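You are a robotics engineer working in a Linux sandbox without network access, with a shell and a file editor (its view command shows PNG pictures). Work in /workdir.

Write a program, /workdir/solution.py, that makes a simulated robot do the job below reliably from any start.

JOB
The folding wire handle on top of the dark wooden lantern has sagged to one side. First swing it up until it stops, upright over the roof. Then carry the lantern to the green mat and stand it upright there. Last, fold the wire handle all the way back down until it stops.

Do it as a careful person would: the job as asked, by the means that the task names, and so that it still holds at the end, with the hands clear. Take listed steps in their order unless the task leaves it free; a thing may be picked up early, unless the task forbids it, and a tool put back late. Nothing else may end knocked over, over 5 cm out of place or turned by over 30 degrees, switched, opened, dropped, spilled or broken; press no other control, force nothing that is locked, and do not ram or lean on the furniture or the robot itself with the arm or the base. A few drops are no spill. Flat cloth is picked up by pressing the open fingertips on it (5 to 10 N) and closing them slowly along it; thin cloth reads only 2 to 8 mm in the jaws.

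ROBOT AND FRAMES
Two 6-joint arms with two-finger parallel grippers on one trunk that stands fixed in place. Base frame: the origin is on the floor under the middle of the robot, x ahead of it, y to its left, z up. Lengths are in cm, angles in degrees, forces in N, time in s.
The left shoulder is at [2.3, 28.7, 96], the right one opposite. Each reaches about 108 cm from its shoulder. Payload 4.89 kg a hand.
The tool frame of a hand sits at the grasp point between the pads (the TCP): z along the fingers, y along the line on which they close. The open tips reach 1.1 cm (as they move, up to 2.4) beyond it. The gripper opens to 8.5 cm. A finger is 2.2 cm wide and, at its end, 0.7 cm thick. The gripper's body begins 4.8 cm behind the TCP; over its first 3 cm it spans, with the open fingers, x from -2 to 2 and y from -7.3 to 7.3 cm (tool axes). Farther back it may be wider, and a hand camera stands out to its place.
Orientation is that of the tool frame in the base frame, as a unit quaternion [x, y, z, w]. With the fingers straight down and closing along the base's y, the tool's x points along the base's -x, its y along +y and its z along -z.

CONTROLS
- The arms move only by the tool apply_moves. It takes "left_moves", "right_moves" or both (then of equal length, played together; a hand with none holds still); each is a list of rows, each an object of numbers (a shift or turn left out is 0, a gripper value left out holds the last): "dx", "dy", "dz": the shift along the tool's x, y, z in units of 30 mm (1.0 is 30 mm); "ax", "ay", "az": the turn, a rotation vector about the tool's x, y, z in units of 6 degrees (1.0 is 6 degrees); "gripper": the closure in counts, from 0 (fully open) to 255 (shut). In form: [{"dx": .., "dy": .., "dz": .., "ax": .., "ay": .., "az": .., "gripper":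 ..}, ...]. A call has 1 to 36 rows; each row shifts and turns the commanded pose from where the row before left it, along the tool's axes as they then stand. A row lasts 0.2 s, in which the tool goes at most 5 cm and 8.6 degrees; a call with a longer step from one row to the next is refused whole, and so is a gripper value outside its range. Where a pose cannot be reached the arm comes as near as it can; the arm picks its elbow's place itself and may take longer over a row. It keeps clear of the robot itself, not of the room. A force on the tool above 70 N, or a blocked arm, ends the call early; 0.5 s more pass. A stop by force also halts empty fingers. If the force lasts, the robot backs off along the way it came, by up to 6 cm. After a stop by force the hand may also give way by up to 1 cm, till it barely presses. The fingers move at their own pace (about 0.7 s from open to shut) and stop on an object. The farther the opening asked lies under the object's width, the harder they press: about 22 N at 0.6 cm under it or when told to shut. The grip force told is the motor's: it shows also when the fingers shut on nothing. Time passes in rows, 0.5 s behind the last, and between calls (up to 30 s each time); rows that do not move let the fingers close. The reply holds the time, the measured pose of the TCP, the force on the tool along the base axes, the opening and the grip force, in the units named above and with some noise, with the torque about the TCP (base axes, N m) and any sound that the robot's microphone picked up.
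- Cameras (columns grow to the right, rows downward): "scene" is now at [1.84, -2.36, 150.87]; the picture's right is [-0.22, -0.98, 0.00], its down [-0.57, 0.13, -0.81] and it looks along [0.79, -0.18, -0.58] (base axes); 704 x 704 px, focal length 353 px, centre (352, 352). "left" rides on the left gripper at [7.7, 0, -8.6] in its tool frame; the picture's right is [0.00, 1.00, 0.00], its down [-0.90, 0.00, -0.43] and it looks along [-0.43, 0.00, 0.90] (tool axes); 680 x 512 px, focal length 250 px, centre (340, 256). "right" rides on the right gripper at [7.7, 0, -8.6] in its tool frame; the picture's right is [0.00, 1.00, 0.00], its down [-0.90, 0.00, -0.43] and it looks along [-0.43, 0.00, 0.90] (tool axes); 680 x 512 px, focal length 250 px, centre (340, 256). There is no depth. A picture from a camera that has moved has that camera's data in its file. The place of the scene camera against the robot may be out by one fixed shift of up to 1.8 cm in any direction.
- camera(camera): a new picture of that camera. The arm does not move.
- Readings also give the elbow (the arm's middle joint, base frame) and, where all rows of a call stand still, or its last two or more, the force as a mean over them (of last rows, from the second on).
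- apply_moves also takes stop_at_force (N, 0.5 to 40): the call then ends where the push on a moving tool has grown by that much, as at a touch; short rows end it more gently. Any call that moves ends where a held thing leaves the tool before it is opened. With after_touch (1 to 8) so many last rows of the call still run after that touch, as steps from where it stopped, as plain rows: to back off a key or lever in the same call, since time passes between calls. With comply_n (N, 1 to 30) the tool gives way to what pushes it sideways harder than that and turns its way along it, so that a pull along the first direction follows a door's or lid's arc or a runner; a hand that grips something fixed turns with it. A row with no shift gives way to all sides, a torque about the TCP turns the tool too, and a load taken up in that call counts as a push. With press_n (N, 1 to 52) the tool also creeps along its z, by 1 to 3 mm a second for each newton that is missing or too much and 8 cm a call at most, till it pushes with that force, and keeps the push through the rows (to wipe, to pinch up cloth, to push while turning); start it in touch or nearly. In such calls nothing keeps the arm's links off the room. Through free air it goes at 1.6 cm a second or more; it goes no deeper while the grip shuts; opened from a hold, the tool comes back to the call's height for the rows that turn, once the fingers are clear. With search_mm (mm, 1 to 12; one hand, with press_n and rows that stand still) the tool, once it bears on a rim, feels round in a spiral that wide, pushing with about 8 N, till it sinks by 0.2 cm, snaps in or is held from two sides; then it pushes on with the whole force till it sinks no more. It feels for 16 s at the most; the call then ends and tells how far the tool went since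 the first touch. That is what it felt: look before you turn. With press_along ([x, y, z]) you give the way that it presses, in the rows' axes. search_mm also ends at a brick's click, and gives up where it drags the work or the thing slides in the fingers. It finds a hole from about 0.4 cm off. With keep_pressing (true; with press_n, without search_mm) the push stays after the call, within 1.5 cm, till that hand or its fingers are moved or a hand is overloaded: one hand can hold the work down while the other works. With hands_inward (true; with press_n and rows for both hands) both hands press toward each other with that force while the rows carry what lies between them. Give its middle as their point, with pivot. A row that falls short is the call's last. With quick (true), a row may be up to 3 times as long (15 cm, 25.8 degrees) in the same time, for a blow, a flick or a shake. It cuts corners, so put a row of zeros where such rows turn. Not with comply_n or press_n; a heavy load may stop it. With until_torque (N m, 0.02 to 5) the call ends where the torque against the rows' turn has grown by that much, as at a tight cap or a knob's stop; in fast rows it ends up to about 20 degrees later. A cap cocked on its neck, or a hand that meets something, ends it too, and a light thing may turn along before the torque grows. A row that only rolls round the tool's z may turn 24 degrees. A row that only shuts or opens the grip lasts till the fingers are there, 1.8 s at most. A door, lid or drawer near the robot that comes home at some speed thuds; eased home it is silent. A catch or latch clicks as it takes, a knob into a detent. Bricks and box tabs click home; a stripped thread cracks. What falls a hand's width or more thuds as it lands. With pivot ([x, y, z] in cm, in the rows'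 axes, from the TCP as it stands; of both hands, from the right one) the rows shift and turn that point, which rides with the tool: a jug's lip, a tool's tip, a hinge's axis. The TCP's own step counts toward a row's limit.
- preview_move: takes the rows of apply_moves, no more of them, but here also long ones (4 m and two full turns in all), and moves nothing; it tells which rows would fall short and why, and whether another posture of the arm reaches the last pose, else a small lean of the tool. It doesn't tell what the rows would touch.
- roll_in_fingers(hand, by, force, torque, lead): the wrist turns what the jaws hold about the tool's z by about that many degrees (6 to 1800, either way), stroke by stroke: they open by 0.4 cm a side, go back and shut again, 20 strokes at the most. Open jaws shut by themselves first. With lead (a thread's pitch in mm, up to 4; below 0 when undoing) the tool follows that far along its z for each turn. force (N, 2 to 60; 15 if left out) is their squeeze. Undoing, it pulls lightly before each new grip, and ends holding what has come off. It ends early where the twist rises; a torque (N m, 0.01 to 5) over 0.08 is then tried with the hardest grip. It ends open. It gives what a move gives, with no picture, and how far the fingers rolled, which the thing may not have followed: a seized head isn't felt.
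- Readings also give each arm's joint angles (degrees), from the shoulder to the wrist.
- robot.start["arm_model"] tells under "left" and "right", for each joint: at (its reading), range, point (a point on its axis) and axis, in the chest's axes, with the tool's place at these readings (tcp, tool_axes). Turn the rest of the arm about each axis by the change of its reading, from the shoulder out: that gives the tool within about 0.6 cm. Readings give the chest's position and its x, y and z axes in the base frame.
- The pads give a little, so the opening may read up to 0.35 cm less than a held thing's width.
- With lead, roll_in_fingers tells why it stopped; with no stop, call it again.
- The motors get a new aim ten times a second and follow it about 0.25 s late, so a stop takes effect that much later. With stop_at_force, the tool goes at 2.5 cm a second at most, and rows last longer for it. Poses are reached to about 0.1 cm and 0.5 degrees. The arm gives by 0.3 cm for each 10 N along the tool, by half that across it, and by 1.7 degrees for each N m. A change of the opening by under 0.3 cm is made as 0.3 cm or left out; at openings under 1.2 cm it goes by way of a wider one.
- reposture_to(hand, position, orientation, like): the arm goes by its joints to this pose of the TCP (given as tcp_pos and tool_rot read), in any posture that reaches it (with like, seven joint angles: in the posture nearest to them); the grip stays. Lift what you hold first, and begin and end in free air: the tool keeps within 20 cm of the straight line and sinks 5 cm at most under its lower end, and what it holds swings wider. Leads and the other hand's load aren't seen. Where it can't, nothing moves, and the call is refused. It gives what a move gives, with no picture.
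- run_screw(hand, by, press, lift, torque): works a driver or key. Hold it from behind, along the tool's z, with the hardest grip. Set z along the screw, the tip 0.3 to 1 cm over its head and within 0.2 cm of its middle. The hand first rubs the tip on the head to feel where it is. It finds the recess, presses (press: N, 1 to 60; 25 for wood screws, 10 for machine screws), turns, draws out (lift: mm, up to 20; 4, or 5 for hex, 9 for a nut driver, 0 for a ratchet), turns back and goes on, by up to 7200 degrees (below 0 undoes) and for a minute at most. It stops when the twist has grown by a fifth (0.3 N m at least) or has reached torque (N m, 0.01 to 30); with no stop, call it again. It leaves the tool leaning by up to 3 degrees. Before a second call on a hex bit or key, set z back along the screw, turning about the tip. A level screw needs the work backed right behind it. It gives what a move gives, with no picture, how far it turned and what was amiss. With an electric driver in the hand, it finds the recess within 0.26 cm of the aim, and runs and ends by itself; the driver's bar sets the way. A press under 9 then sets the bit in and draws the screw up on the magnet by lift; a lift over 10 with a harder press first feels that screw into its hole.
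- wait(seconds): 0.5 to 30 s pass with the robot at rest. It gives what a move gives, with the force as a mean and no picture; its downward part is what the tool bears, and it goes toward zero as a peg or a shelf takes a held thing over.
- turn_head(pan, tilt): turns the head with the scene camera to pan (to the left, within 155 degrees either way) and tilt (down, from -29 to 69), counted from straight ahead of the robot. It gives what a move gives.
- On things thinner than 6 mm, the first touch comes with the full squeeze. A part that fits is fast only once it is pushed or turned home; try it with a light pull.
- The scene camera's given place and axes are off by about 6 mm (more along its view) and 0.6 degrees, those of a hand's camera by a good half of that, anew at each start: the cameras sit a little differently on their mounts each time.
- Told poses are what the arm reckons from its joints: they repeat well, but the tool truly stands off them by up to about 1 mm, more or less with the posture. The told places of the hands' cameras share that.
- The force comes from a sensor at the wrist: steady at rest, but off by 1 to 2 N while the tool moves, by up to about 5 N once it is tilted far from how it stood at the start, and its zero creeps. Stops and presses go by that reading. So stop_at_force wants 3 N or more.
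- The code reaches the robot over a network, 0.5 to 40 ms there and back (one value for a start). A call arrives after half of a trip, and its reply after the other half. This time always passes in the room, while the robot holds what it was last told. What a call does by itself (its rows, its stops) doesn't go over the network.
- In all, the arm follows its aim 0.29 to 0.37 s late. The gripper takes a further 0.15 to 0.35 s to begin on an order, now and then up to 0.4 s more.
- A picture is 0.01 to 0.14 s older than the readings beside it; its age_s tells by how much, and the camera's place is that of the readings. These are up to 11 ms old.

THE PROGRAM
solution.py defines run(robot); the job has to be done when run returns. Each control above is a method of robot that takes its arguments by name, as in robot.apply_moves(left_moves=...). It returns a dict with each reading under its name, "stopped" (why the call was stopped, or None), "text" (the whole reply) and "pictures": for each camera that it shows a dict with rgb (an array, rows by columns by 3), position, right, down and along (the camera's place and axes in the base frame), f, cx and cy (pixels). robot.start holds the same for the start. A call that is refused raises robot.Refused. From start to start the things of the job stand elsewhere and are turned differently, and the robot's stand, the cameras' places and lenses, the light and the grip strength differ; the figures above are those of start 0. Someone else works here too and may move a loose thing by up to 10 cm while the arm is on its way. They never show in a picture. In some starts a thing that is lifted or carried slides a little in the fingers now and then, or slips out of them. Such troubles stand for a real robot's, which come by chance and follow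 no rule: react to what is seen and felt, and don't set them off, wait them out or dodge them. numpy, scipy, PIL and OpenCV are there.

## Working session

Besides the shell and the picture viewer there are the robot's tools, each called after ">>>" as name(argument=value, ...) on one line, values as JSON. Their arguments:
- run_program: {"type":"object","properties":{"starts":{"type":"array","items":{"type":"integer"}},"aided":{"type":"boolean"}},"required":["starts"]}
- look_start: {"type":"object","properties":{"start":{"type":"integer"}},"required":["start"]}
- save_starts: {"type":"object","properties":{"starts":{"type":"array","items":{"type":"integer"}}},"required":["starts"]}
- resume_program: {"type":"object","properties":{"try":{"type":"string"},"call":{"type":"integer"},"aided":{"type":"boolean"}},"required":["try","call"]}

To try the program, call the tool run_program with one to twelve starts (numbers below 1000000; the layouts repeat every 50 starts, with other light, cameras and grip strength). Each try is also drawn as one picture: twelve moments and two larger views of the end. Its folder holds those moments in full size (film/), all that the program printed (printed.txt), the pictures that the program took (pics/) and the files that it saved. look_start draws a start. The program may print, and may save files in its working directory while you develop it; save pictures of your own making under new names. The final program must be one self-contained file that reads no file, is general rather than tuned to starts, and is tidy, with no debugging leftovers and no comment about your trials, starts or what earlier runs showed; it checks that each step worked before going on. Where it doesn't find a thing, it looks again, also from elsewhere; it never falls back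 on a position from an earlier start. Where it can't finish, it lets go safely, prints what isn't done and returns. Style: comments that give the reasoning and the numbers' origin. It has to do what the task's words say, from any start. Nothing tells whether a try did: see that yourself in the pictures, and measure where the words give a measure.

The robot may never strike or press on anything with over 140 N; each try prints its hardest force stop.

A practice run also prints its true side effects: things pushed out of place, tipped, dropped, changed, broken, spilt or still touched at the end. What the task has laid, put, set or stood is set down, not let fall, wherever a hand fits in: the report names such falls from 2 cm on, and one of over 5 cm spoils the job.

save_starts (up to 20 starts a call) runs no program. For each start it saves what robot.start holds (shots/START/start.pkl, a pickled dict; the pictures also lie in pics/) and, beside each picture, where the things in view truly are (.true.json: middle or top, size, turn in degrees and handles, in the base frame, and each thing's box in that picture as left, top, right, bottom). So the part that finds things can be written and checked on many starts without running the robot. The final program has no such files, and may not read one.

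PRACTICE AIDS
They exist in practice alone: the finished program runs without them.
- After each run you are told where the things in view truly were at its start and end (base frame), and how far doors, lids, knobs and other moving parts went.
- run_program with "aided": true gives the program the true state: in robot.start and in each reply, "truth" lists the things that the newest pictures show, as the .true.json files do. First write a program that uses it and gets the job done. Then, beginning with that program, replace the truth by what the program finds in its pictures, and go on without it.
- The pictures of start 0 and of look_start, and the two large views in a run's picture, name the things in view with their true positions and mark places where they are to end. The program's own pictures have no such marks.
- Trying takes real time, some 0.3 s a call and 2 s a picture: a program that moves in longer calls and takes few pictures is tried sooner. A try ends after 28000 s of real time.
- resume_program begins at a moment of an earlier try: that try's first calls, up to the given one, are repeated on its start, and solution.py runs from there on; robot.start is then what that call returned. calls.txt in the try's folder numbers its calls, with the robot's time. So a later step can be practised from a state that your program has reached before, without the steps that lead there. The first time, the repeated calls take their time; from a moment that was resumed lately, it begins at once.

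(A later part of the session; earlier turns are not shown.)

View /workdir/pics/a.png

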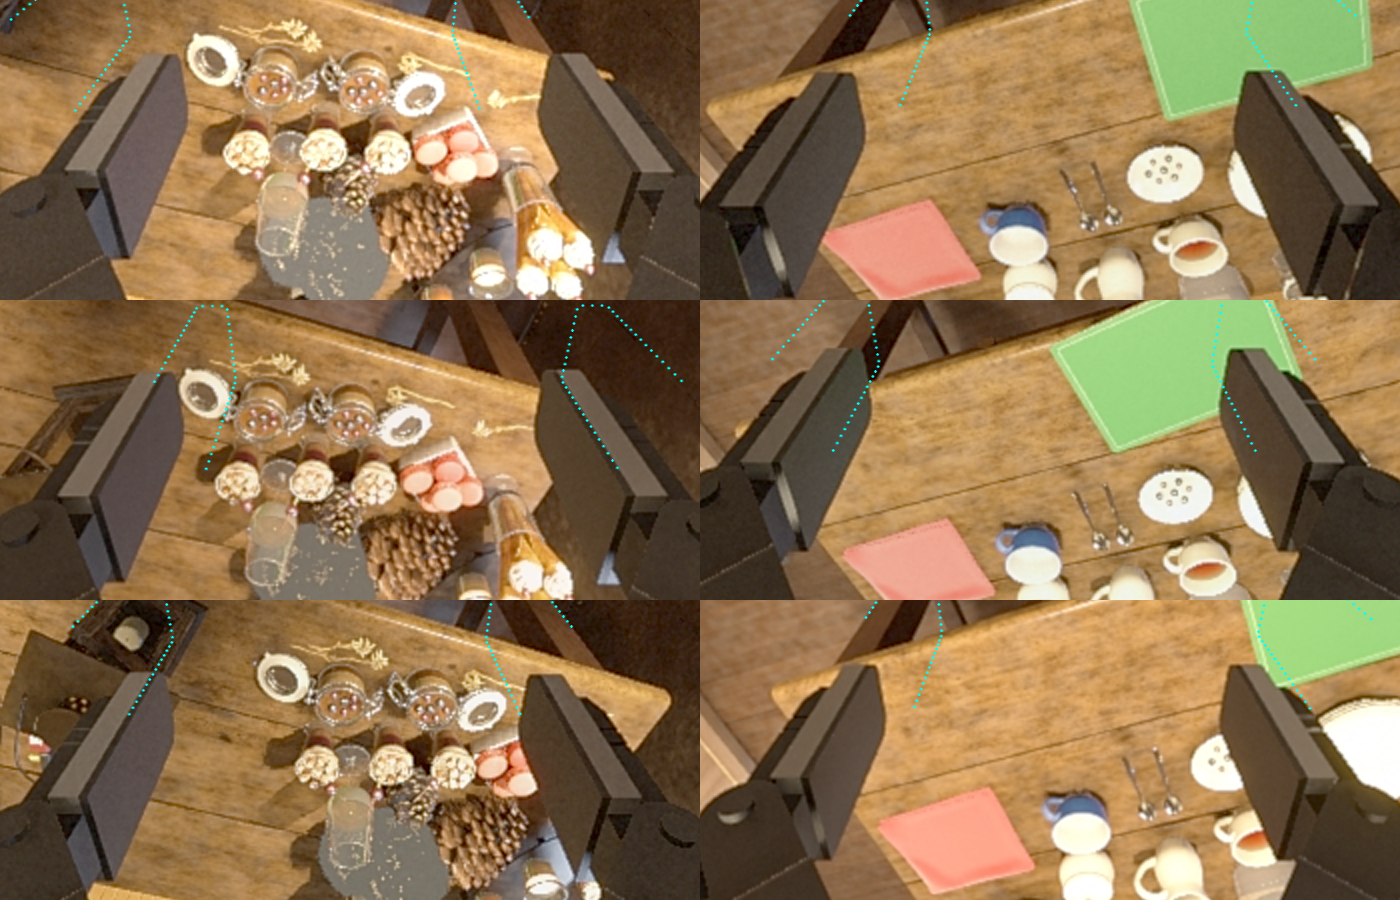

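```bash
cd /workdir && ls && cat src/10_head.py src/20_see.py
```

```text
avg.py
core.py
dev.py
fits.pkl
o1.txt
o2.txt
pics
plantest.py
runs
shots
solution.py
src
start0
summ.py
t1.py
t2.py
t3.py
t4.py
t5.py
t6.py
util.py
from dataclasses import dataclass, replace

import cv2
import numpy as np
from scipy.spatial.transform import Rotation

UP = np.array([0.0, 0.0, 1.0])
TABLE_Z = 75.0
MAT_Z = 75.6
HINGE_HEIGHT = 18.1
HANDLE_LENGTH = 12.27
FOLDED = 88.0
ROOF_SKEW = -11.3
WEIGHT = 6.4


class GiveUp(Exception):
    """The job can't be carried on."""


def unit(v):
    return v / np.linalg.norm(v, axis=-1, keepdims=True)


def turn(axis, degrees):
    """Rotation matrices about the axis 'x', 'y' or 'z', one for each angle."""
    angles = np.asarray(degrees, float)
    matrices = Rotation.from_euler(axis, angles.reshape(-1, 1), degrees=True).as_matrix()
    return matrices.reshape(angles.shape + (3, 3))


@dataclass(frozen=True)
class Lantern:
    hinge: np.ndarray
    yaw: float
    angle: float

    @property
    def axes(self):
        return turn('z', self.yaw)

    def apex(self, angle):
        return self.hinge + HANDLE_LENGTH * (self.axes @ turn('y', angle))[..., 2]

WIRE_HALF = np.array([(5.55, 0), (5.7, 3), (5.7, 6), (5.5, 8), (5.0, 9.6), (3.7, 10.95), (2, 11.88), (0, 12.27)])
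from scipy.interpolate import CubicSpline
def _wire():
    h = np.vstack([WIRE_HALF, WIRE_HALF[-2::-1] * (-1, 1)])
    s = np.r_[0, np.cumsum(np.linalg.norm(np.diff(h, axis=0), axis=1))]
    return np.c_[np.zeros(41), CubicSpline(s, h)(np.linspace(0, s[-1], 41))]
WIRE = _wire()


# ---------------------------------------------------------------------------- seeing

def box_edges(low, high, spacing=1.0):
    """Points along a box's 12 edges, with the edge's direction and its two faces' normals."""
    low, high, eye = np.array(low, float), np.array(high, float), np.eye(3)
    rows = []
    for a in range(3):
        b, c = (a + 1) % 3, (a + 2) % 3
        count = int((high[a] - low[a]) / spacing)
        for sb, sc in ((-1, -1), (-1, 1), (1, -1), (1, 1)):
            for k in range(count):
                corner = eye[a] * ((2 * k + 1) / count - 1) + sb * eye[b] + sc * eye[c]
                rows.append(((low + high + corner * (high - low)) / 2, eye[a], sb * eye[b], sc * eye[c]))
    return np.array(rows)


BOXES = np.array([[(-6.45, -7.3, -1.25), (6.5, 8.0, -1.0)],
                  [(-4.9, -4.9, -17.5), (4.9, 4.9, -1.25)],
                  [(-6.4, -6.4, -18.1), (6.4, 6.4, -17.5)]])
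CAP = np.array([0, -0.1, 2.5, 2.8])


def build():
    global BOX_EDGES, RIM, RIM_DIRECTION
    BOX_EDGES = np.concatenate([box_edges(*box) for box in BOXES])
    ring = turn('z', np.arange(0, 360, 15))
    RIM, RIM_DIRECTION = CAP[:3] + CAP[3] * ring[..., 0], ring[..., 1]
build()


def outline(lantern, eye):
    """The body's outline as seen from eye: points and directions in the base frame."""
    axes = turn('z', lantern.yaw + ROOF_SKEW)
    eye = (eye - lantern.hinge) @ axes
    points, directions, one, other = BOX_EDGES.transpose(1, 0, 2)
    sight = eye - points
    keep = (sight * one).sum(1) * (sight * other).sum(1) < 0
    points, directions, sight = points[keep], directions[keep], sight[keep]
    crossings = (BOXES[:, :, None] - points) / np.where(abs(sight) < 1e-6, 1e-6, sight)
    enter, leave = crossings.min(1).max(-1), crossings.max(1).min(-1)
    keep = ~(leave > np.maximum(enter, 0) + 1e-4).any(0)
    return (np.vstack([points[keep], RIM]) @ axes.T + lantern.hinge,
            np.vstack([directions[keep], RIM_DIRECTION]) @ axes.T)


def wire_line(lantern, eye=None):
    points = WIRE @ (lantern.axes @ turn('y', lantern.angle)).T + lantern.hinge
    return points, unit(np.gradient(points, axis=0))


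class View:
    """A picture with its camera, and its edges as a field of doubled angles."""

    def __init__(self, picture, hand=None):
        self.rgb, self.eye, self.f = picture['rgb'], np.array(picture['position'], float), picture['f']
        self.axes = np.array([picture['right'], picture['down'], picture['along']], float).T
        self.centre = np.array([picture['cx'], picture['cy']]) - 0.5
        self.clear = np.ones(self.rgb.shape[:2], np.float32)
        if hand is not None:
            cv2.fillConvexPoly(self.clear, cv2.convexHull(self.pixels(hand).astype(np.int32)), 0)
        light = cv2.GaussianBlur(np.log(self.rgb.astype(np.float32) + 15), (0, 0), 0.7)
        gx, gy = cv2.Sobel(light, -1, 1, 0, scale=1 / 8), cv2.Sobel(light, -1, 0, 1, scale=1 / 8)
        xx, yy, xy = (gx * gx).mean(2), (gy * gy).mean(2), (gx * gy).mean(2)
        scale = np.sqrt(xx + yy + 1e-9) * (np.sqrt(cv2.GaussianBlur(xx + yy, (0, 0), 2.5)) + 0.02)
        self.edges = np.dstack([xx - yy, 2 * xy]) * (self.clear / scale)[..., None]
        self.blurred = {}

    def pixels(self, points):
        local = (points - self.eye) @ self.axes
        return (self.centre + self.f * local[..., :2] / np.maximum(local[..., 2:], 1)).astype(np.float32)

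    def sample(self, image, points):
        return cv2.remap(image, self.pixels(points), None, cv2.INTER_LINEAR)

    def match(self, points, directions, shifts, slack):
        blur = max(1.0, round(2 * slack * self.f / np.linalg.norm(points.mean(0) - self.eye)) / 2)
        if blur not in self.blurred:
            self.blurred[blur] = cv2.GaussianBlur(self.edges, (0, 0), blur) * np.float32(np.hypot(blur, 1.2) / 1.56)
        du, dv = (self.pixels(points + 0.1 * directions) - self.pixels(points)).T
        length = np.hypot(du, dv) + 1e-6
        wanted = np.stack([dv * dv - du * du, -2 * du * dv], -1) / length[:, None]
        seen = max(self.sample(self.clear, points[None])[0] @ length, 0.5 * length.sum())
        field = self.sample(self.blurred[blur], points + shifts[:, None])
        return field.reshape(len(shifts), -1) @ wanted.ravel() / seen


def grid(*axes):
    return np.stack(np.meshgrid(*axes, indexing='ij'), -1).reshape(-1, len(axes))


def fit(views, lantern, shifts, slack, parts=(outline,)):
    return np.mean([view.match(*part(lantern, view.eye), shifts, slack) for view in views for part in parts], 0)


def polish(views, lantern, parts=(outline,), free_height=False):
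    for step in (0.4, 0.2, 0.1, 0.05):
        steps = step * np.arange(-2, 3)
        shifts = grid(steps, steps, steps if free_height else [0])
        for _ in range(4):
            turned = [replace(lantern, yaw=lantern.yaw + 6 * step * k) for k in (0, -1, 1)]
            scores = np.array([fit(views, t, shifts, step, parts) for t in turned])
            k, i = np.unravel_index(scores.argmax(), scores.shape)
            lantern = replace(turned[k], hinge=lantern.hinge + shifts[i])
            if k == 0 and not shifts[i].any():
                break
    return scores.max(), lantern


def search(view, middles, step, count):
    """The best-fitting body poses within 6 cm of any of the middles, best first."""
    steps = np.arange(-6 + step / 2, 6, step)
    shifts, found = grid(steps, steps, [0]), []
    for middle in middles:
        for yaw in np.arange(0, 180, 6 * step):
            scores = fit([view], Lantern(middle, yaw, 0), shifts, 0.5 * step)
            found.append((scores.max(), Lantern(middle + shifts[scores.argmax()], yaw, 0)))
    distinct = []
    for _, lantern in sorted(found, key=lambda f: -f[0]):
        if len(distinct) < count and all(np.linalg.norm(lantern.hinge - d.hinge) > 3
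                                         or abs((lantern.yaw - d.yaw + 90) % 180 - 90) > 20 for d in distinct):
            distinct.append(lantern)
    return sorted((polish([view], d) for d in distinct), key=lambda f: -f[0])


def find_handle(views, lanterns):
    angles = np.arange(-FOLDED, FOLDED + 1)
    shifts = grid(*[(-0.1, 0, 0.1)] * 3)
    scores = [np.mean([fit([v], replace(l, angle=a), shifts, 0.05, (wire_line,)).max() for v, l in zip(views, lanterns)]) for a in angles]
    return np.array(scores), angles
```

```bash
cd /workdir && cat src/30_arm.py src/50_aided.py
```

```text
# ---------------------------------------------------------------------------- the arms

OPEN, AJAR, SHUT = 0, 165, 255


class Arm:
    """One arm: its geometry (from the robot's arm model), its last readings and its moves."""

    def __init__(self, robot, side):
        self.robot, self.side, self.reply = robot, side, robot.start
        model = robot.start['arm_model'][side]
        points, axes = np.array(model['point']), np.array(model['axis'])
        tcp, across = np.array(model['tcp']), axes[1]
        wrist = points[5] + axes[5] * ((tcp - points[5]) @ axes[5])
        self.base = points[0] + robot.start['chest position']
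        self.length = sum(np.linalg.norm(np.cross(points[b] - points[a], across)) for a, b in ((1, 3), (3, 4)))
        self.side_step = (wrist - points[0]) @ across
        self.wrist_link = abs((wrist - points[4]) @ axes[5])
        self.hand_link = np.linalg.norm(tcp - wrist)

    def read(self, name):
        return self.reply[f'{self.side}_{name}']

    @property
    def pos(self):
        return np.array(self.read('tcp_pos'))

    @property
    def rot(self):
        return Rotation.from_quat(self.read('tool_rot')).as_matrix()

    def wrist(self, pos, along):
        centre = pos - self.hand_link * along - self.base
        radius = np.hypot(centre[..., 0], centre[..., 1])
        heading = np.arctan2(centre[..., 1], centre[..., 0]) - np.arcsin(self.side_step / radius)
        across = np.stack([-np.sin(heading), np.cos(heading), 0 * heading], -1)
        link = unit(np.cross(along, across))
        return centre - self.wrist_link * link - self.side_step * across, link, across

    def roll(self, pos, rot):
        link = self.wrist(pos, rot[..., 2])[1]
        return np.degrees(np.arctan2((rot[..., 1] * link).sum(-1), -(rot[..., 0] * link).sum(-1)))

    def orientation(self, pos, along, roll):
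        x = -self.wrist(pos, along)[1]
        return np.stack([x, np.cross(along, x), along], -1) @ turn('z', roll)

    def spare_reach(self, pos, rot):
        end, _, across = self.wrist(pos, rot[..., 2])
        stretch = np.linalg.norm(end, axis=-1)
        easy = (abs((rot[..., 2] * across).sum(-1)) < 0.87) & (abs(self.roll(pos, rot)) < 165) & (stretch > 30)
        return np.where(easy, self.length - stretch, -np.inf)

    def follow(self, positions, rotations, grip=None, rest=0, **options):
        rows, pos, rot = [], self.pos, self.rot
        for p, r in zip(positions, np.broadcast_to(rotations, (len(positions), 3, 3))):
            shift = rot.T @ (p - pos) / 3
            spin = Rotation.from_matrix(rot.T @ r).as_rotvec(degrees=True) / 6
            rows.append(dict(zip(('dx', 'dy', 'dz', 'ax', 'ay', 'az'), map(float, (*shift, *spin)))))
            pos, rot = p, r
        rows += [{'dx': 0.0} for _ in range(rest)]
        if grip is not None:
            rows[0]['gripper'] = grip
        for first in range(0, len(rows), 36):
            self.reply = self.robot.apply_moves(**{f'{self.side}_moves': rows[first:first + 36]}, **options)
            if self.reply['stopped']:
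                return False
        return np.linalg.norm(self.pos - pos) < 0.8

    def shift_to(self, pos, step, **options):
        count = int(np.linalg.norm(pos - self.pos) / step) + 1
        return self.follow(np.linspace(self.pos, pos, count + 1)[1:], self.rot, **options)

    def travel(self, pos, rot, grip=None):
        rolls = self.roll(self.pos, self.rot), self.roll(pos, rot)
        share = np.linspace(0, 1, 201)
        positions = self.pos + share[:, None] * (pos - self.pos)
        along = unit(self.rot[:, 2] + share[:, None] * (rot[:, 2] - self.rot[:, 2]))
        rotations = self.orientation(positions, along, np.interp(share, (0, 1), rolls))
        spin = Rotation.from_matrix(rotations[:-1].transpose(0, 2, 1) @ rotations[1:]).magnitude().max()
        count = int(max(np.linalg.norm(pos - self.pos) / 3.5, 200 * np.degrees(spin) / 7)) + 1
        chosen = np.linspace(0, 200, count + 1).round().astype(int)[1:]
        return self.follow(positions[chosen], rotations[chosen], grip)

    def set_grip(self, grip):
        self.follow([], self.rot, grip, rest=5)

    def force(self):
        return np.array(self.reply.get(f'{self.side}_mean force', self.read('contact_force')))

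    def holds_wire(self):
        return 0.12 < self.read('grip_width') < 1.0

    def park(self):
        pos = self.base + (42, 0, 28)
        if np.linalg.norm(self.pos - pos) > 1:
            self.travel(pos, self.orientation(pos, -UP, 0), OPEN)


# ---------------------------------------------------------------------------- choosing a grip

HAND = np.array([(x, side * y, z, r) for side in (-1, 1) for x in (-0.7, 0.7)
                 for y, z, r in ((1.85, 1.9, 0.55), (2.4, -1, 0.9), (4, -2.7, 0.9), (5, -4.9, 0.9), (5.9, -7, 0.9),
                                 (4, -8, 1.3))]
                + [(0, 0, -7.5, 3.2), (0, 0, -11, 4.2), (0, 0, -14, 4.2), (0, 0, -18, 4.5), (0, 0, -24, 6),
                   (7.7, 0, -9.5, 2.8), (5, 0, -11, 2)])
BACK_OFF = 7.0


def grip_pose(lantern, angle, lean, skew, flip, depth):
    """Tool pose with the handle's apex between the pads."""
    down = np.array([[0.0, 1, 0], [1, 0, 0], [0, 0, -1]])
    rot = lantern.axes @ turn('y', lean) @ turn('x', skew) @ down @ turn('z', flip)
    return lantern.apex(angle) + depth * rot[..., 2], rot


def clearance(lantern, angle, pos, rot):
    centres = (pos[..., None, :] + HAND[:, :3] @ np.swapaxes(rot, -1, -2) - lantern.hinge) @ lantern.axes
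    square = abs(centres @ turn('z', ROOF_SKEW))
    roof = np.linalg.norm(np.maximum(np.stack([square[..., 0] - 6.7, square[..., 1] - 7.8, centres[..., 2] + 0.4], -1), 0), axis=-1)
    cap = np.hypot(np.maximum(np.hypot(centres[..., 0], centres[..., 1]) - 2.9, 0), np.maximum(centres[..., 2] - 3.1, 0))
    wire = WIRE[abs(WIRE[:, 1]) > 2.5] @ turn('y', angle).T
    legs = np.linalg.norm(centres[..., None, :] - wire, axis=-1).min(-1)
    legs[..., HAND[:, 2] > -2] = np.inf
    return (np.minimum(np.minimum(roof, cap), legs) - HAND[:, 3]).min(-1)


def grip_cost(arm, lantern, angle, lean, skew, flip, depth, with_approach):
    pos, rot = grip_pose(lantern, angle, lean, skew, flip, depth)
    stations = [pos - back * rot[..., 2] for back in ((0, 2.5, BACK_OFF) if with_approach else (0,))]
    reach = np.min([arm.spare_reach(p, rot) for p in stations], 0)
    room = np.min([clearance(lantern, angle, p, rot) for p in stations], 0)
    cost = ((lean / 50) ** 2 + (skew / 40) ** 2 + (arm.roll(pos, rot) / 150) ** 2
            + np.clip((5 - reach) / 2.5, 0, 9) ** 2 + np.maximum(2.5 - room, 0) ** 2)
    return np.where((reach > 0.7) & (room > 0.8), cost, np.inf)


LEANS = np.arange(-60, 61, 5.0)
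GRIPS = np.meshgrid(LEANS, np.arange(-60, 61, 5.0), (0.0, 180.0), indexing='ij')
SWING_DEPTH, CARRY_DEPTH = -0.5, 0.3


def plan_swing(arms, lantern, goal):
    angles = np.linspace(lantern.angle, goal, 5)
    index = np.arange(len(LEANS))
    ways = np.linspace(index[:, None], index[None, :], len(angles)).round().astype(int)
    best, plan = np.inf, None
    for arm in arms:
        costs = [grip_cost(arm, lantern, a, *GRIPS, SWING_DEPTH, a in (angles[0], angles[-1])) for a in angles]
        total = np.mean([cost[way] for cost, way in zip(costs, ways)], 0)
        rolled = goal - lantern.angle - (LEANS[None, :] - LEANS[:, None])
        total += (rolled[..., None, None] / 120) ** 2
        first, last, j, k = np.unravel_index(total.argmin(), total.shape)
        if total.min() < best:
            count = int(abs(goal - lantern.angle) / 4) + 3
            best = total.min()
            plan = arm, *grip_pose(lantern, np.linspace(lantern.angle, goal, count),
                                   np.linspace(LEANS[first], LEANS[last], count),
                                   GRIPS[1][0, j, k], GRIPS[2][0, j, k], SWING_DEPTH)
            plan_swing.info = (arm.side, LEANS[first], LEANS[last], GRIPS[1][0, j, k], GRIPS[2][0, j, k], round(best, 2))
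    return plan


def plan_carry(arms, lantern, route):
    best, plan = np.inf, None
    for arm in arms:
        total = np.max([grip_cost(arm, replace(lantern, hinge=p), 0, *GRIPS, CARRY_DEPTH, True) for p in route], 0)
        if total.min() < best:
            best = total.min()
            plan = arm, *grip_pose(lantern, lantern.angle, *(g.flat[total.argmin()] for g in GRIPS), CARRY_DEPTH)
            plan_carry.info = (arm.side, *(g.flat[total.argmin()] for g in GRIPS), round(best, 2))
    return plan


def viewpoint(arm, target, bearing, slope, distance):
    out = target - arm.base
    heading = np.degrees(np.arctan2(out[1], out[0]))
    for easier in np.linspace(0, 1, 11):
        s, d = slope + easier * (40 - slope), distance + easier * 15
        frame = turn('z', heading + bearing * (1 - easier))
        sight = frame @ turn('y', s)[:, 0]
        rot = frame @ turn('y', 100 + s)
        pos = target - d * sight - rot @ (7.7, 0, -8.6)
        if arm.spare_reach(pos, rot) > 1.5:
            return pos, rot
    return None

import json
np.set_printoptions(precision=2,suppress=True)
LOG=[]
import builtins
def print(*a): builtins.print(*a,file=open('trace.txt','a'))
class Job:
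    def __init__(s,robot):
        s.robot=robot; s.arms=[Arm(robot,'left'),Arm(robot,'right')]; s.T={}; s.rng=np.random.default_rng(int(robot.start['pictures']['scene']['f']*10))
    def pic(s,cam,tag):
        r=s.robot.camera(camera=cam); T={t['name']:t for t in r['truth']}; s.T.update(T)
        LOG.append(dict(cam=cam,tag=tag,truth=dict(s.T),fresh=list(T),all=r['truth'],arms={a.side:(a.pos.tolist(),a.rot.tolist(),a.read('grip_width')) for a in s.arms})); json.dump(LOG,open('log.json','w'))
    def lantern(s,noise=0.3):
        h=s.T['lantern handle']; l=s.T['wooden lantern']
        return Lantern(np.array(h['pivot'])+np.r_[s.rng.normal(0,noise,2),0],l['yaw']+11.5+s.rng.normal(0,noise*3),h['now'])
    def state(s,arm,tag):
        T={t['name']:t for t in arm.reply['truth']}; h=T.get('lantern handle',{}); l=T.get('wooden lantern',{})
        print(f"{arm.reply['time']:.0f}",tag,arm.side,arm.reply['stopped'],'F',arm.force(),'w',arm.read('grip_width'),'|',h.get('now'),h.get('pivot'),l.get('tilt'),l.get('yaw'),T.get('table mat',{}).get('top'))
    def use(s,arm):
        for a in s.arms:
            if a is not arm: a.park()
    def look(s,target):
        arm=min(s.arms,key=lambda a:np.linalg.norm(a.base-target)); s.use(arm)
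        for b,sl,d in ((25,45,36),(-25,60,33)):
            ok=arm.travel(*viewpoint(arm,target,b,sl,d),OPEN); s.pic(arm.side,'look'); s.state(arm,f'look {ok}')
        return s.lantern()
    def take(s,arm,pos,rot,L):
        s.use(arm)
        hover=pos-BACK_OFF*rot[:,2]
        high=hover.copy(); high[2]=max(hover[2]+2,112 if abs(L.angle)<70 else 106)
        while arm.spare_reach(high,rot)<1 and np.linalg.norm(high-hover)<25: high[:2]+=unit((arm.base-high)[:2])
        print(arm.travel(high,rot,AJAR),arm.travel(hover,rot)); s.pic(arm.side,'hover'); s.state(arm,'hover')
        if np.linalg.norm(s.lantern(0).hinge-L.hinge)>1.2: print('MOVED'); return False
        ok=arm.shift_to(pos,1,rest=3,stop_at_force=5); s.state(arm,f'at {ok}'); s.f0=arm.force()
        arm.set_grip(SHUT); s.state(arm,'shut')
        if not arm.holds_wire(): s.leave(arm); return False
        return True
    def leave(s,arm):
        arm.set_grip(AJAR); s.state(arm,'open')
        ok=arm.shift_to(arm.pos-BACK_OFF*arm.rot[:,2],1.5); s.state(arm,f'back {ok}')
    def swing(s,L,goal):
        arm,P,R=plan_swing(s.arms,L,goal); print('SWING',plan_swing.info)
        if not s.take(arm,P[0],R[0],L): return
        out=unit(P-L.hinge); give=0
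        for part in np.array_split(np.arange(1,len(P)),len(P)//6+1):
            ok=arm.follow(P[part]+give*out[part],R[part],rest=3); s.state(arm,f'part {ok} {give:.2f}')
            o=out[part[-1]]
            give+=np.clip(0.04*((arm.force()-s.f0)@o-2*o[2]),-.4,.4)
        s.leave(arm)
    def carry(s,L,mat):
        for goal in (np.r_[mat[:2],MAT_Z+HINGE_HEIGHT],np.r_[mat[0],0,TABLE_Z+HINGE_HEIGHT]):
            z=TABLE_Z+HINGE_HEIGHT+2.5
            dx=max(L.hinge[0]-goal[0],0)
            route=[L.hinge,np.r_[L.hinge[:2],z],np.r_[L.hinge[:2]-dx,z],np.r_[goal[:2],z],goal]
            plan=plan_carry(s.arms,L,route)
            if plan: break
        arm,pos,rot=plan; print('CARRY',plan_carry.info,goal)
        if not s.take(arm,pos,rot,L): return L.hinge
        off=HANDLE_LENGTH*UP+CARRY_DEPTH*rot[:,2]
        for p,st in zip(route[1:4],(.5,1.5,1.5)):
            ok=arm.shift_to(p+off,st,rest=3); s.state(arm,f'carry {ok}')
            if not arm.holds_wire(): print('LOST',arm.reply['text']); break
        else:
            for c in ('scene','left','right'): s.pic(c,'over')
            ok=arm.shift_to(goal+off-0.5*UP,.2,stop_at_force=4); s.state(arm,f'down {ok}')
            arm.shift_to(arm.pos-0.2*UP,.1,rest=4); s.state(arm,'rest')
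        at=arm.pos-off
        s.leave(arm); return at
def run(robot):
    j=Job(robot)
    for a in j.arms: a.park()
    for c in ('scene','left','right'): j.pic(c,'park')
    at=j.lantern(1.5).hinge; placed=False
    for k in range(10):
        L=j.look(at); at=L.hinge; m=j.T['table mat']; mat=np.array(m.get('top',m.get('centre')))
        on=np.linalg.norm((L.hinge-mat)[:2])<2.5
        if not on and abs(L.angle)>6: j.swing(L,0)
        elif not on: at=j.carry(L,mat)
        elif L.angle<86: j.swing(L,87)
        else: break
    for a in j.arms: a.park()
    for c in ('scene','left','right'): j.pic(c,'end')
```

```bash
cd /workdir && cat util.py dev.py t3.py t4.py t6.py; ls runs shots | head -80
```

```text
import numpy as np, cv2, json
def load(path):
    c=json.load(open(path+'.json')); c={k:(np.array(v) if isinstance(v,list) else v) for k,v in c.items()}
    c['rgb']=cv2.imread(path+'.png')[:,:,::-1].copy(); return c
def proj(c,P):
    d=np.asarray(P,float)-c['position']; z=d@c['along']
    return np.stack([c['cx']+c['f']*(d@c['right'])/z,c['cy']+c['f']*(d@c['down'])/z],-1)
def rect(c,o,u,v,ur,vr,res,off=0.5):
    U,V=np.meshgrid(np.arange(ur[0],ur[1],res),np.arange(vr[0],vr[1],res))
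    P=o+U[...,None]*u+V[...,None]*v
    px=(proj(c,P)-off).astype(np.float32)
    return cv2.remap(c['rgb'],px[...,0],px[...,1],cv2.INTER_CUBIC)
def grid(im,ur,vr,res):
    im=im.copy()
    for a in range(int(np.ceil(ur[0])),int(ur[1])+1):
        for b in range(int(np.ceil(vr[0])),int(vr[1])+1):
            cv2.circle(im,(int(round((a-ur[0])/res)),int(round((b-vr[0])/res))),1,(255,0,0) if a%5==0 and b%5==0 else (0,255,255),-1)
    return im
def save(n,im): cv2.imwrite('pics/'+n+'.png',im[:,:,::-1] if im.ndim==3 else im)
def tile(ims,n):
    ims=list(ims)
    while len(ims)%n: ims.append(np.zeros_like(ims[0]))
    return np.vstack([np.hstack(ims[i:i+n]) for i in range(0,len(ims),n)])
import glob,os
def run_pics(d):
    fs=[f[:-5] for f in sorted(glob.glob(d+'/pics/*.json')) if not os.path.basename(f).startswith('000_')]
    log=json.load(open(d+'/log.json')) if os.path.exists(d+'/log.json') else [dict(cam=f.split('_')[-1],tag='') for f in fs]
    assert len(fs)==len(log),(d,len(fs),len(log))
    for f,l in zip(fs,log): l['file']=f
    return log
def Rz(a): a=np.radians(a); return np.array([[np.cos(a),-np.sin(a),0],[np.sin(a),np.cos(a),0],[0,0,1]])
def true_pose(l):
    h=l['truth']['lantern handle']; a=h['axis']
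    return np.array(h['pivot']), np.degrees(np.arctan2(a[1],a[0]))-90, h['now']
def all_pics(pat='runs/00[67]*'):
    return [dict(l,run=d) for d in sorted(glob.glob(pat)) for l in run_pics(d)]
import util, numpy as np, cv2, json, time, sys, glob
from util import load, true_pose, all_pics, run_pics, save, tile
from dataclasses import replace
import core as C
np.set_printoptions(precision=2,suppress=True,linewidth=160)
cv2.setNumThreads(1)
def hand_pts(pos,rot,w):
    return np.array(pos)+np.array([(x,s*y,z) for s in(-1,1) for x,y,z in ((1.5,w/2+1.1,2.6),(2.2,w/2+4,-3),(2.2,8,-6),(-2,8,-8))])@np.array(rot).T
def view(l):
    return C.View(load(l['file']),hand_pts(*l['arms'][l['cam']]) if l['cam']!='scene' else None)
def truth(l): return C.Lantern(*true_pose(l))
def draw(v,L,scale=2,size=150):
    im=(255*(v.rgb/255.)**.65).astype(np.uint8); im[v.clear==0,2]=150
    im=cv2.resize(im,None,fx=scale,fy=scale,interpolation=cv2.INTER_CUBIC)
    for part,col in ((C.outline,(0,255,255)),(C.wire_line,(255,0,255))):
        for p in (v.pixels(part(L,v.eye)[0])+.5)*scale-.5: cv2.circle(im,(int(p[0]*8),int(p[1]*8)),8,col,-1,cv2.LINE_AA,3)
    c=v.pixels(L.hinge-2*C.UP)*scale
    return cv2.getRectSubPix(im,(int(2*size*scale),int(2*size*scale)),(float(c[0]),float(c[1])))
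from dev import *
for l in all_pics():
    if l['tag'] in ('park','end') and l['cam'] in sys.argv[1:]:
        v=view(l); T=truth(l); t=time.time()
        r=C.search(v,C.grid(np.arange(70,107,12),np.arange(-42,43,12),[93.1]),1,6)
        ok=[np.linalg.norm(L.hinge-T.hinge)<6 for s,L in r]
        print(l['run'][9:],l['tag'],l['cam'],'rank',ok.index(True) if any(ok) else None,'%.2f'%max([s for (s,L),o in zip(r,ok) if o]+[0]),'false %.2f'%max([s for (s,L),o in zip(r,ok) if not o]+[0]),(r[0][1].hinge-T.hinge)[:2],round((r[0][1].yaw-T.yaw+90)%180-90),round(time.time()-t,1))
from dev import *
rng=np.random.default_rng(0); R=[]
for l in all_pics():
    if l['tag']==sys.argv[1] and 'lantern handle' in l['fresh']:
        v=view(l); T=truth(l); t=time.time()
        r=C.search(v,T.hinge+np.r_[rng.uniform(-6,6,2),0]+C.grid((-6,6),(-6,6),[0]),.75,6)
        ok=[np.linalg.norm(L.hinge-T.hinge)<2 and abs((L.yaw-T.yaw+90)%180-90)<5 for s,L in r]
        L=r[0][1]; L=replace(L,yaw=T.yaw+(L.yaw-T.yaw+90)%180-90)
        s1,L1=C.polish([v],L,free_height=True); s2,L2=C.polish([v],replace(L,yaw=L.yaw+180),free_height=True)
        s0,L0=C.polish([v],L)
        sc,an=C.find_handle([v],[L1]); a=an[sc.argmax()]
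        row=[ok[0],s1,max([s for (s,L),o in zip(r,ok) if not o]+[0]),s1-s2,np.linalg.norm(L0.hinge-T.hinge),np.linalg.norm((L1.hinge-T.hinge)[:2]),L1.hinge[2]-T.hinge[2],a-T.angle,sc.max(),sc[abs(an-T.angle)>15].max(),time.time()-t]
        R.append(row)
        if not ok[0] or abs(a-T.angle)>3 or s1<s2 or row[4]>1: print(l['file'],T.angle,np.array(row))
R=np.array(R); print('ok s1 false flip err0 err1 dz dang wire wirefalse t'); print(np.percentile(R,[0,5,50,95,100],axis=0))
from dev import *
import pickle
def tips(w,tip=1.1,th=0.7,hw=1.1):
    segs=[((hw,0,-2.0),(hw,0,tip)),((hw,th,-2.0),(hw,th,tip)),((-hw,0,-2.0),(-hw,0,tip)),((hw,0,tip),(-hw,0,tip)),((hw,0,tip),(hw,th,tip))][1:]
    P=[];D=[]
    for s in(-1,1):
        for a,b in np.array(segs):
            n=int(np.linalg.norm(b-a)/.2)
            for k in range(n): P.append((a+(b-a)*(k+.5)/n+(0,w/2,0))*(1,s,1)); D.append(C.unit(b-a)*(1,s,1))
    return np.array(P),np.array(D)
def calib(v,pos,rot,w,**k):
    P,D=tips(w,**k); e=np.zeros(3); rot=np.array(rot)
    for step,n in ((.2,7),(.08,3),(.03,3),(.03,3)):
        g=e+C.grid(*[step*np.arange(-n,n+1)]*3); s=v.match(P@rot.T+pos,D@rot.T,g@rot.T,step/2); e=g[s.argmax()]
    return s.max(),e
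if __name__=='__main__':
  ims=[];R=[];cal={}
  A=[l for l in all_pics() if l['cam']!='scene']
  for l in A:
    if l['tag'] in('look','park'):
        v=view(l); pos,rot,w=l['arms'][l['cam']]; s,e=calib(v,pos,rot,8.5); k=(l['run'],l['cam'])
        cal.setdefault(k,[]).append([s,*e])
        if len(cal[k])==1 and len(ims)<6:
            im=cv2.resize((255*(v.rgb/255.)**.6).astype(np.uint8),None,fx=2,fy=2,interpolation=cv2.INTER_CUBIC)
            for p in (v.pixels((tips(8.5)[0]+e)@np.array(rot).T+pos)+.5)*2-.5: cv2.circle(im,(int(p[0]*8),int(p[1]*8)),6,(0,255,255),-1,cv2.LINE_AA,3)
            ims.append(im[530:830,330:1030])
  save('a',tile(ims,2))
  for k,c in list(cal.items())[::3]: c=np.array(c); print(k,c[0],np.median(c,0),c.std(0))
  print('park vs median',np.abs([np.array(c[0])-np.median(c,0) for c in cal.values()]).max(0),'min score',min(x[0] for c in cal.values() for x in c))
  for l in A:
    if l['tag'] in('look','hover') and 'lantern handle' in l['fresh']:
        T=truth(l); s,L=C.polish([view(l)],T,free_height=True); rot=np.array(l['arms'][l['cam']][1]); e=np.median(cal[l['run'],l['cam']],0)[1:]
        d=(L.hinge-T.hinge)@rot; R.append([l['tag']=='hover',*d,*(d-e),*(rot@(d-e))])
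  R=np.array(R)
  for h in(0,1): print(np.percentile(R[R[:,0]==h,1:],[2,16,50,84,98],axis=0))
runs:
002_start0
003_start13
004_start63
005_start13
006_start0
006_start12
006_start14
006_start3
007_start1
007_start10
007_start15
007_start17
007_start18
007_start2
007_start4
007_start5
007_start6
007_start7
007_start8
007_start9

shots:
0
1
10
11
12
13
14
15
16
17
18
19
2
3
4
5
6
7
8
9
```

```bash
cd /workdir && sed -i 's/v=view(l); pos,rot,w=l\[.arms.\]\[l\[.cam.\]\]; s,e=calib/v=C.View(load(l["file"])); pos,rot,w=l["arms"][l["cam"]]; s,e=calib/' t6.py && time python3 t6.py
```

```text
('runs/006_start0', 'left') [ 0.75  0.28  0.28 -0.25] [ 0.8   0.29  0.35 -0.17] [0.02 0.04 0.03 0.05]
('runs/006_start12', 'right') [ 0.82  0.55 -0.2   0.06] [ 0.78  0.55 -0.17 -0.  ] [0.07 0.13 0.09 0.23]
('runs/006_start3', 'left') [ 0.72  0.17 -0.11 -0.5 ] [ 0.72  0.15  0.   -0.42] [0.05 0.03 0.06 0.08]
('runs/007_start1', 'right') [ 0.8  -0.12  0.   -0.12] [ 0.76 -0.08  0.   -0.12] [0.04 0.03 0.03 0.05]
('runs/007_start15', 'left') [ 0.74  0.07  0.12 -1.19] [ 0.76  0.07  0.12 -1.1 ] [0.03 0.05 0.02 0.05]
('runs/007_start17', 'right') [ 0.76 -0.23 -0.05  0.43] [ 0.76 -0.25 -0.05  0.43] [0.03 0.02 0.01 0.03]
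('runs/007_start2', 'left') [ 0.79  0.25 -0.43 -1.17] [ 0.79  0.2  -0.43 -1.15] [0.01 0.02 0.04 0.03]
('runs/007_start4', 'right') [ 0.79  0.43  0.05 -0.3 ] [ 0.75  0.43  0.05 -0.29] [0.02 0.01 0.02 0.07]
('runs/007_start6', 'left') [ 0.85 -0.28 -0.15  0.08] [ 0.78 -0.23 -0.08  0.02] [0.03 0.05 0.04 0.05]
('runs/007_start7', 'right') [ 0.77  0.15 -0.23  0.25] [ 0.74  0.15 -0.28  0.39] [0.06 0.15 0.12 0.25]
('runs/007_start9', 'left') [ 0.58 -0.43 -0.57  0.41] [ 0.83 -0.03 -0.23 -0.  ] [0.1  0.18 0.14 0.19]
park vs median [0.25 0.4  0.34 0.41] min score 0.55193007
[[-0.69 -0.61 -1.   -0.52 -0.33 -0.18 -0.1  -0.35 -0.25]
 [-0.45 -0.25 -0.69 -0.37 -0.09 -0.02  0.07 -0.14 -0.12]
 [-0.15  0.05 -0.1  -0.25  0.07  0.1   0.21  0.09  0.02]
 [ 0.21  0.26  0.38 -0.06  0.19  0.26  0.38  0.25  0.14]
 [ 0.4   0.53  0.67  0.12  0.28  0.45  0.6   0.56  0.27]]
[[-0.53 -0.61 -1.06 -0.33 -0.32 -0.29 -0.13 -0.32 -0.09]
 [-0.39 -0.25 -0.86 -0.24 -0.16 -0.21 -0.07 -0.15  0.02]
 [ 0.    0.04 -0.23 -0.11  0.04 -0.07  0.02  0.04  0.14]
 [ 0.31  0.33  0.12  0.02  0.21  0.03  0.19  0.2   0.25]
 [ 0.49  0.61  0.41  0.19  0.39  0.18  0.32  0.39  0.35]]
real	0m19.501s
user	0m27.902s
sys	0m0.148s
```

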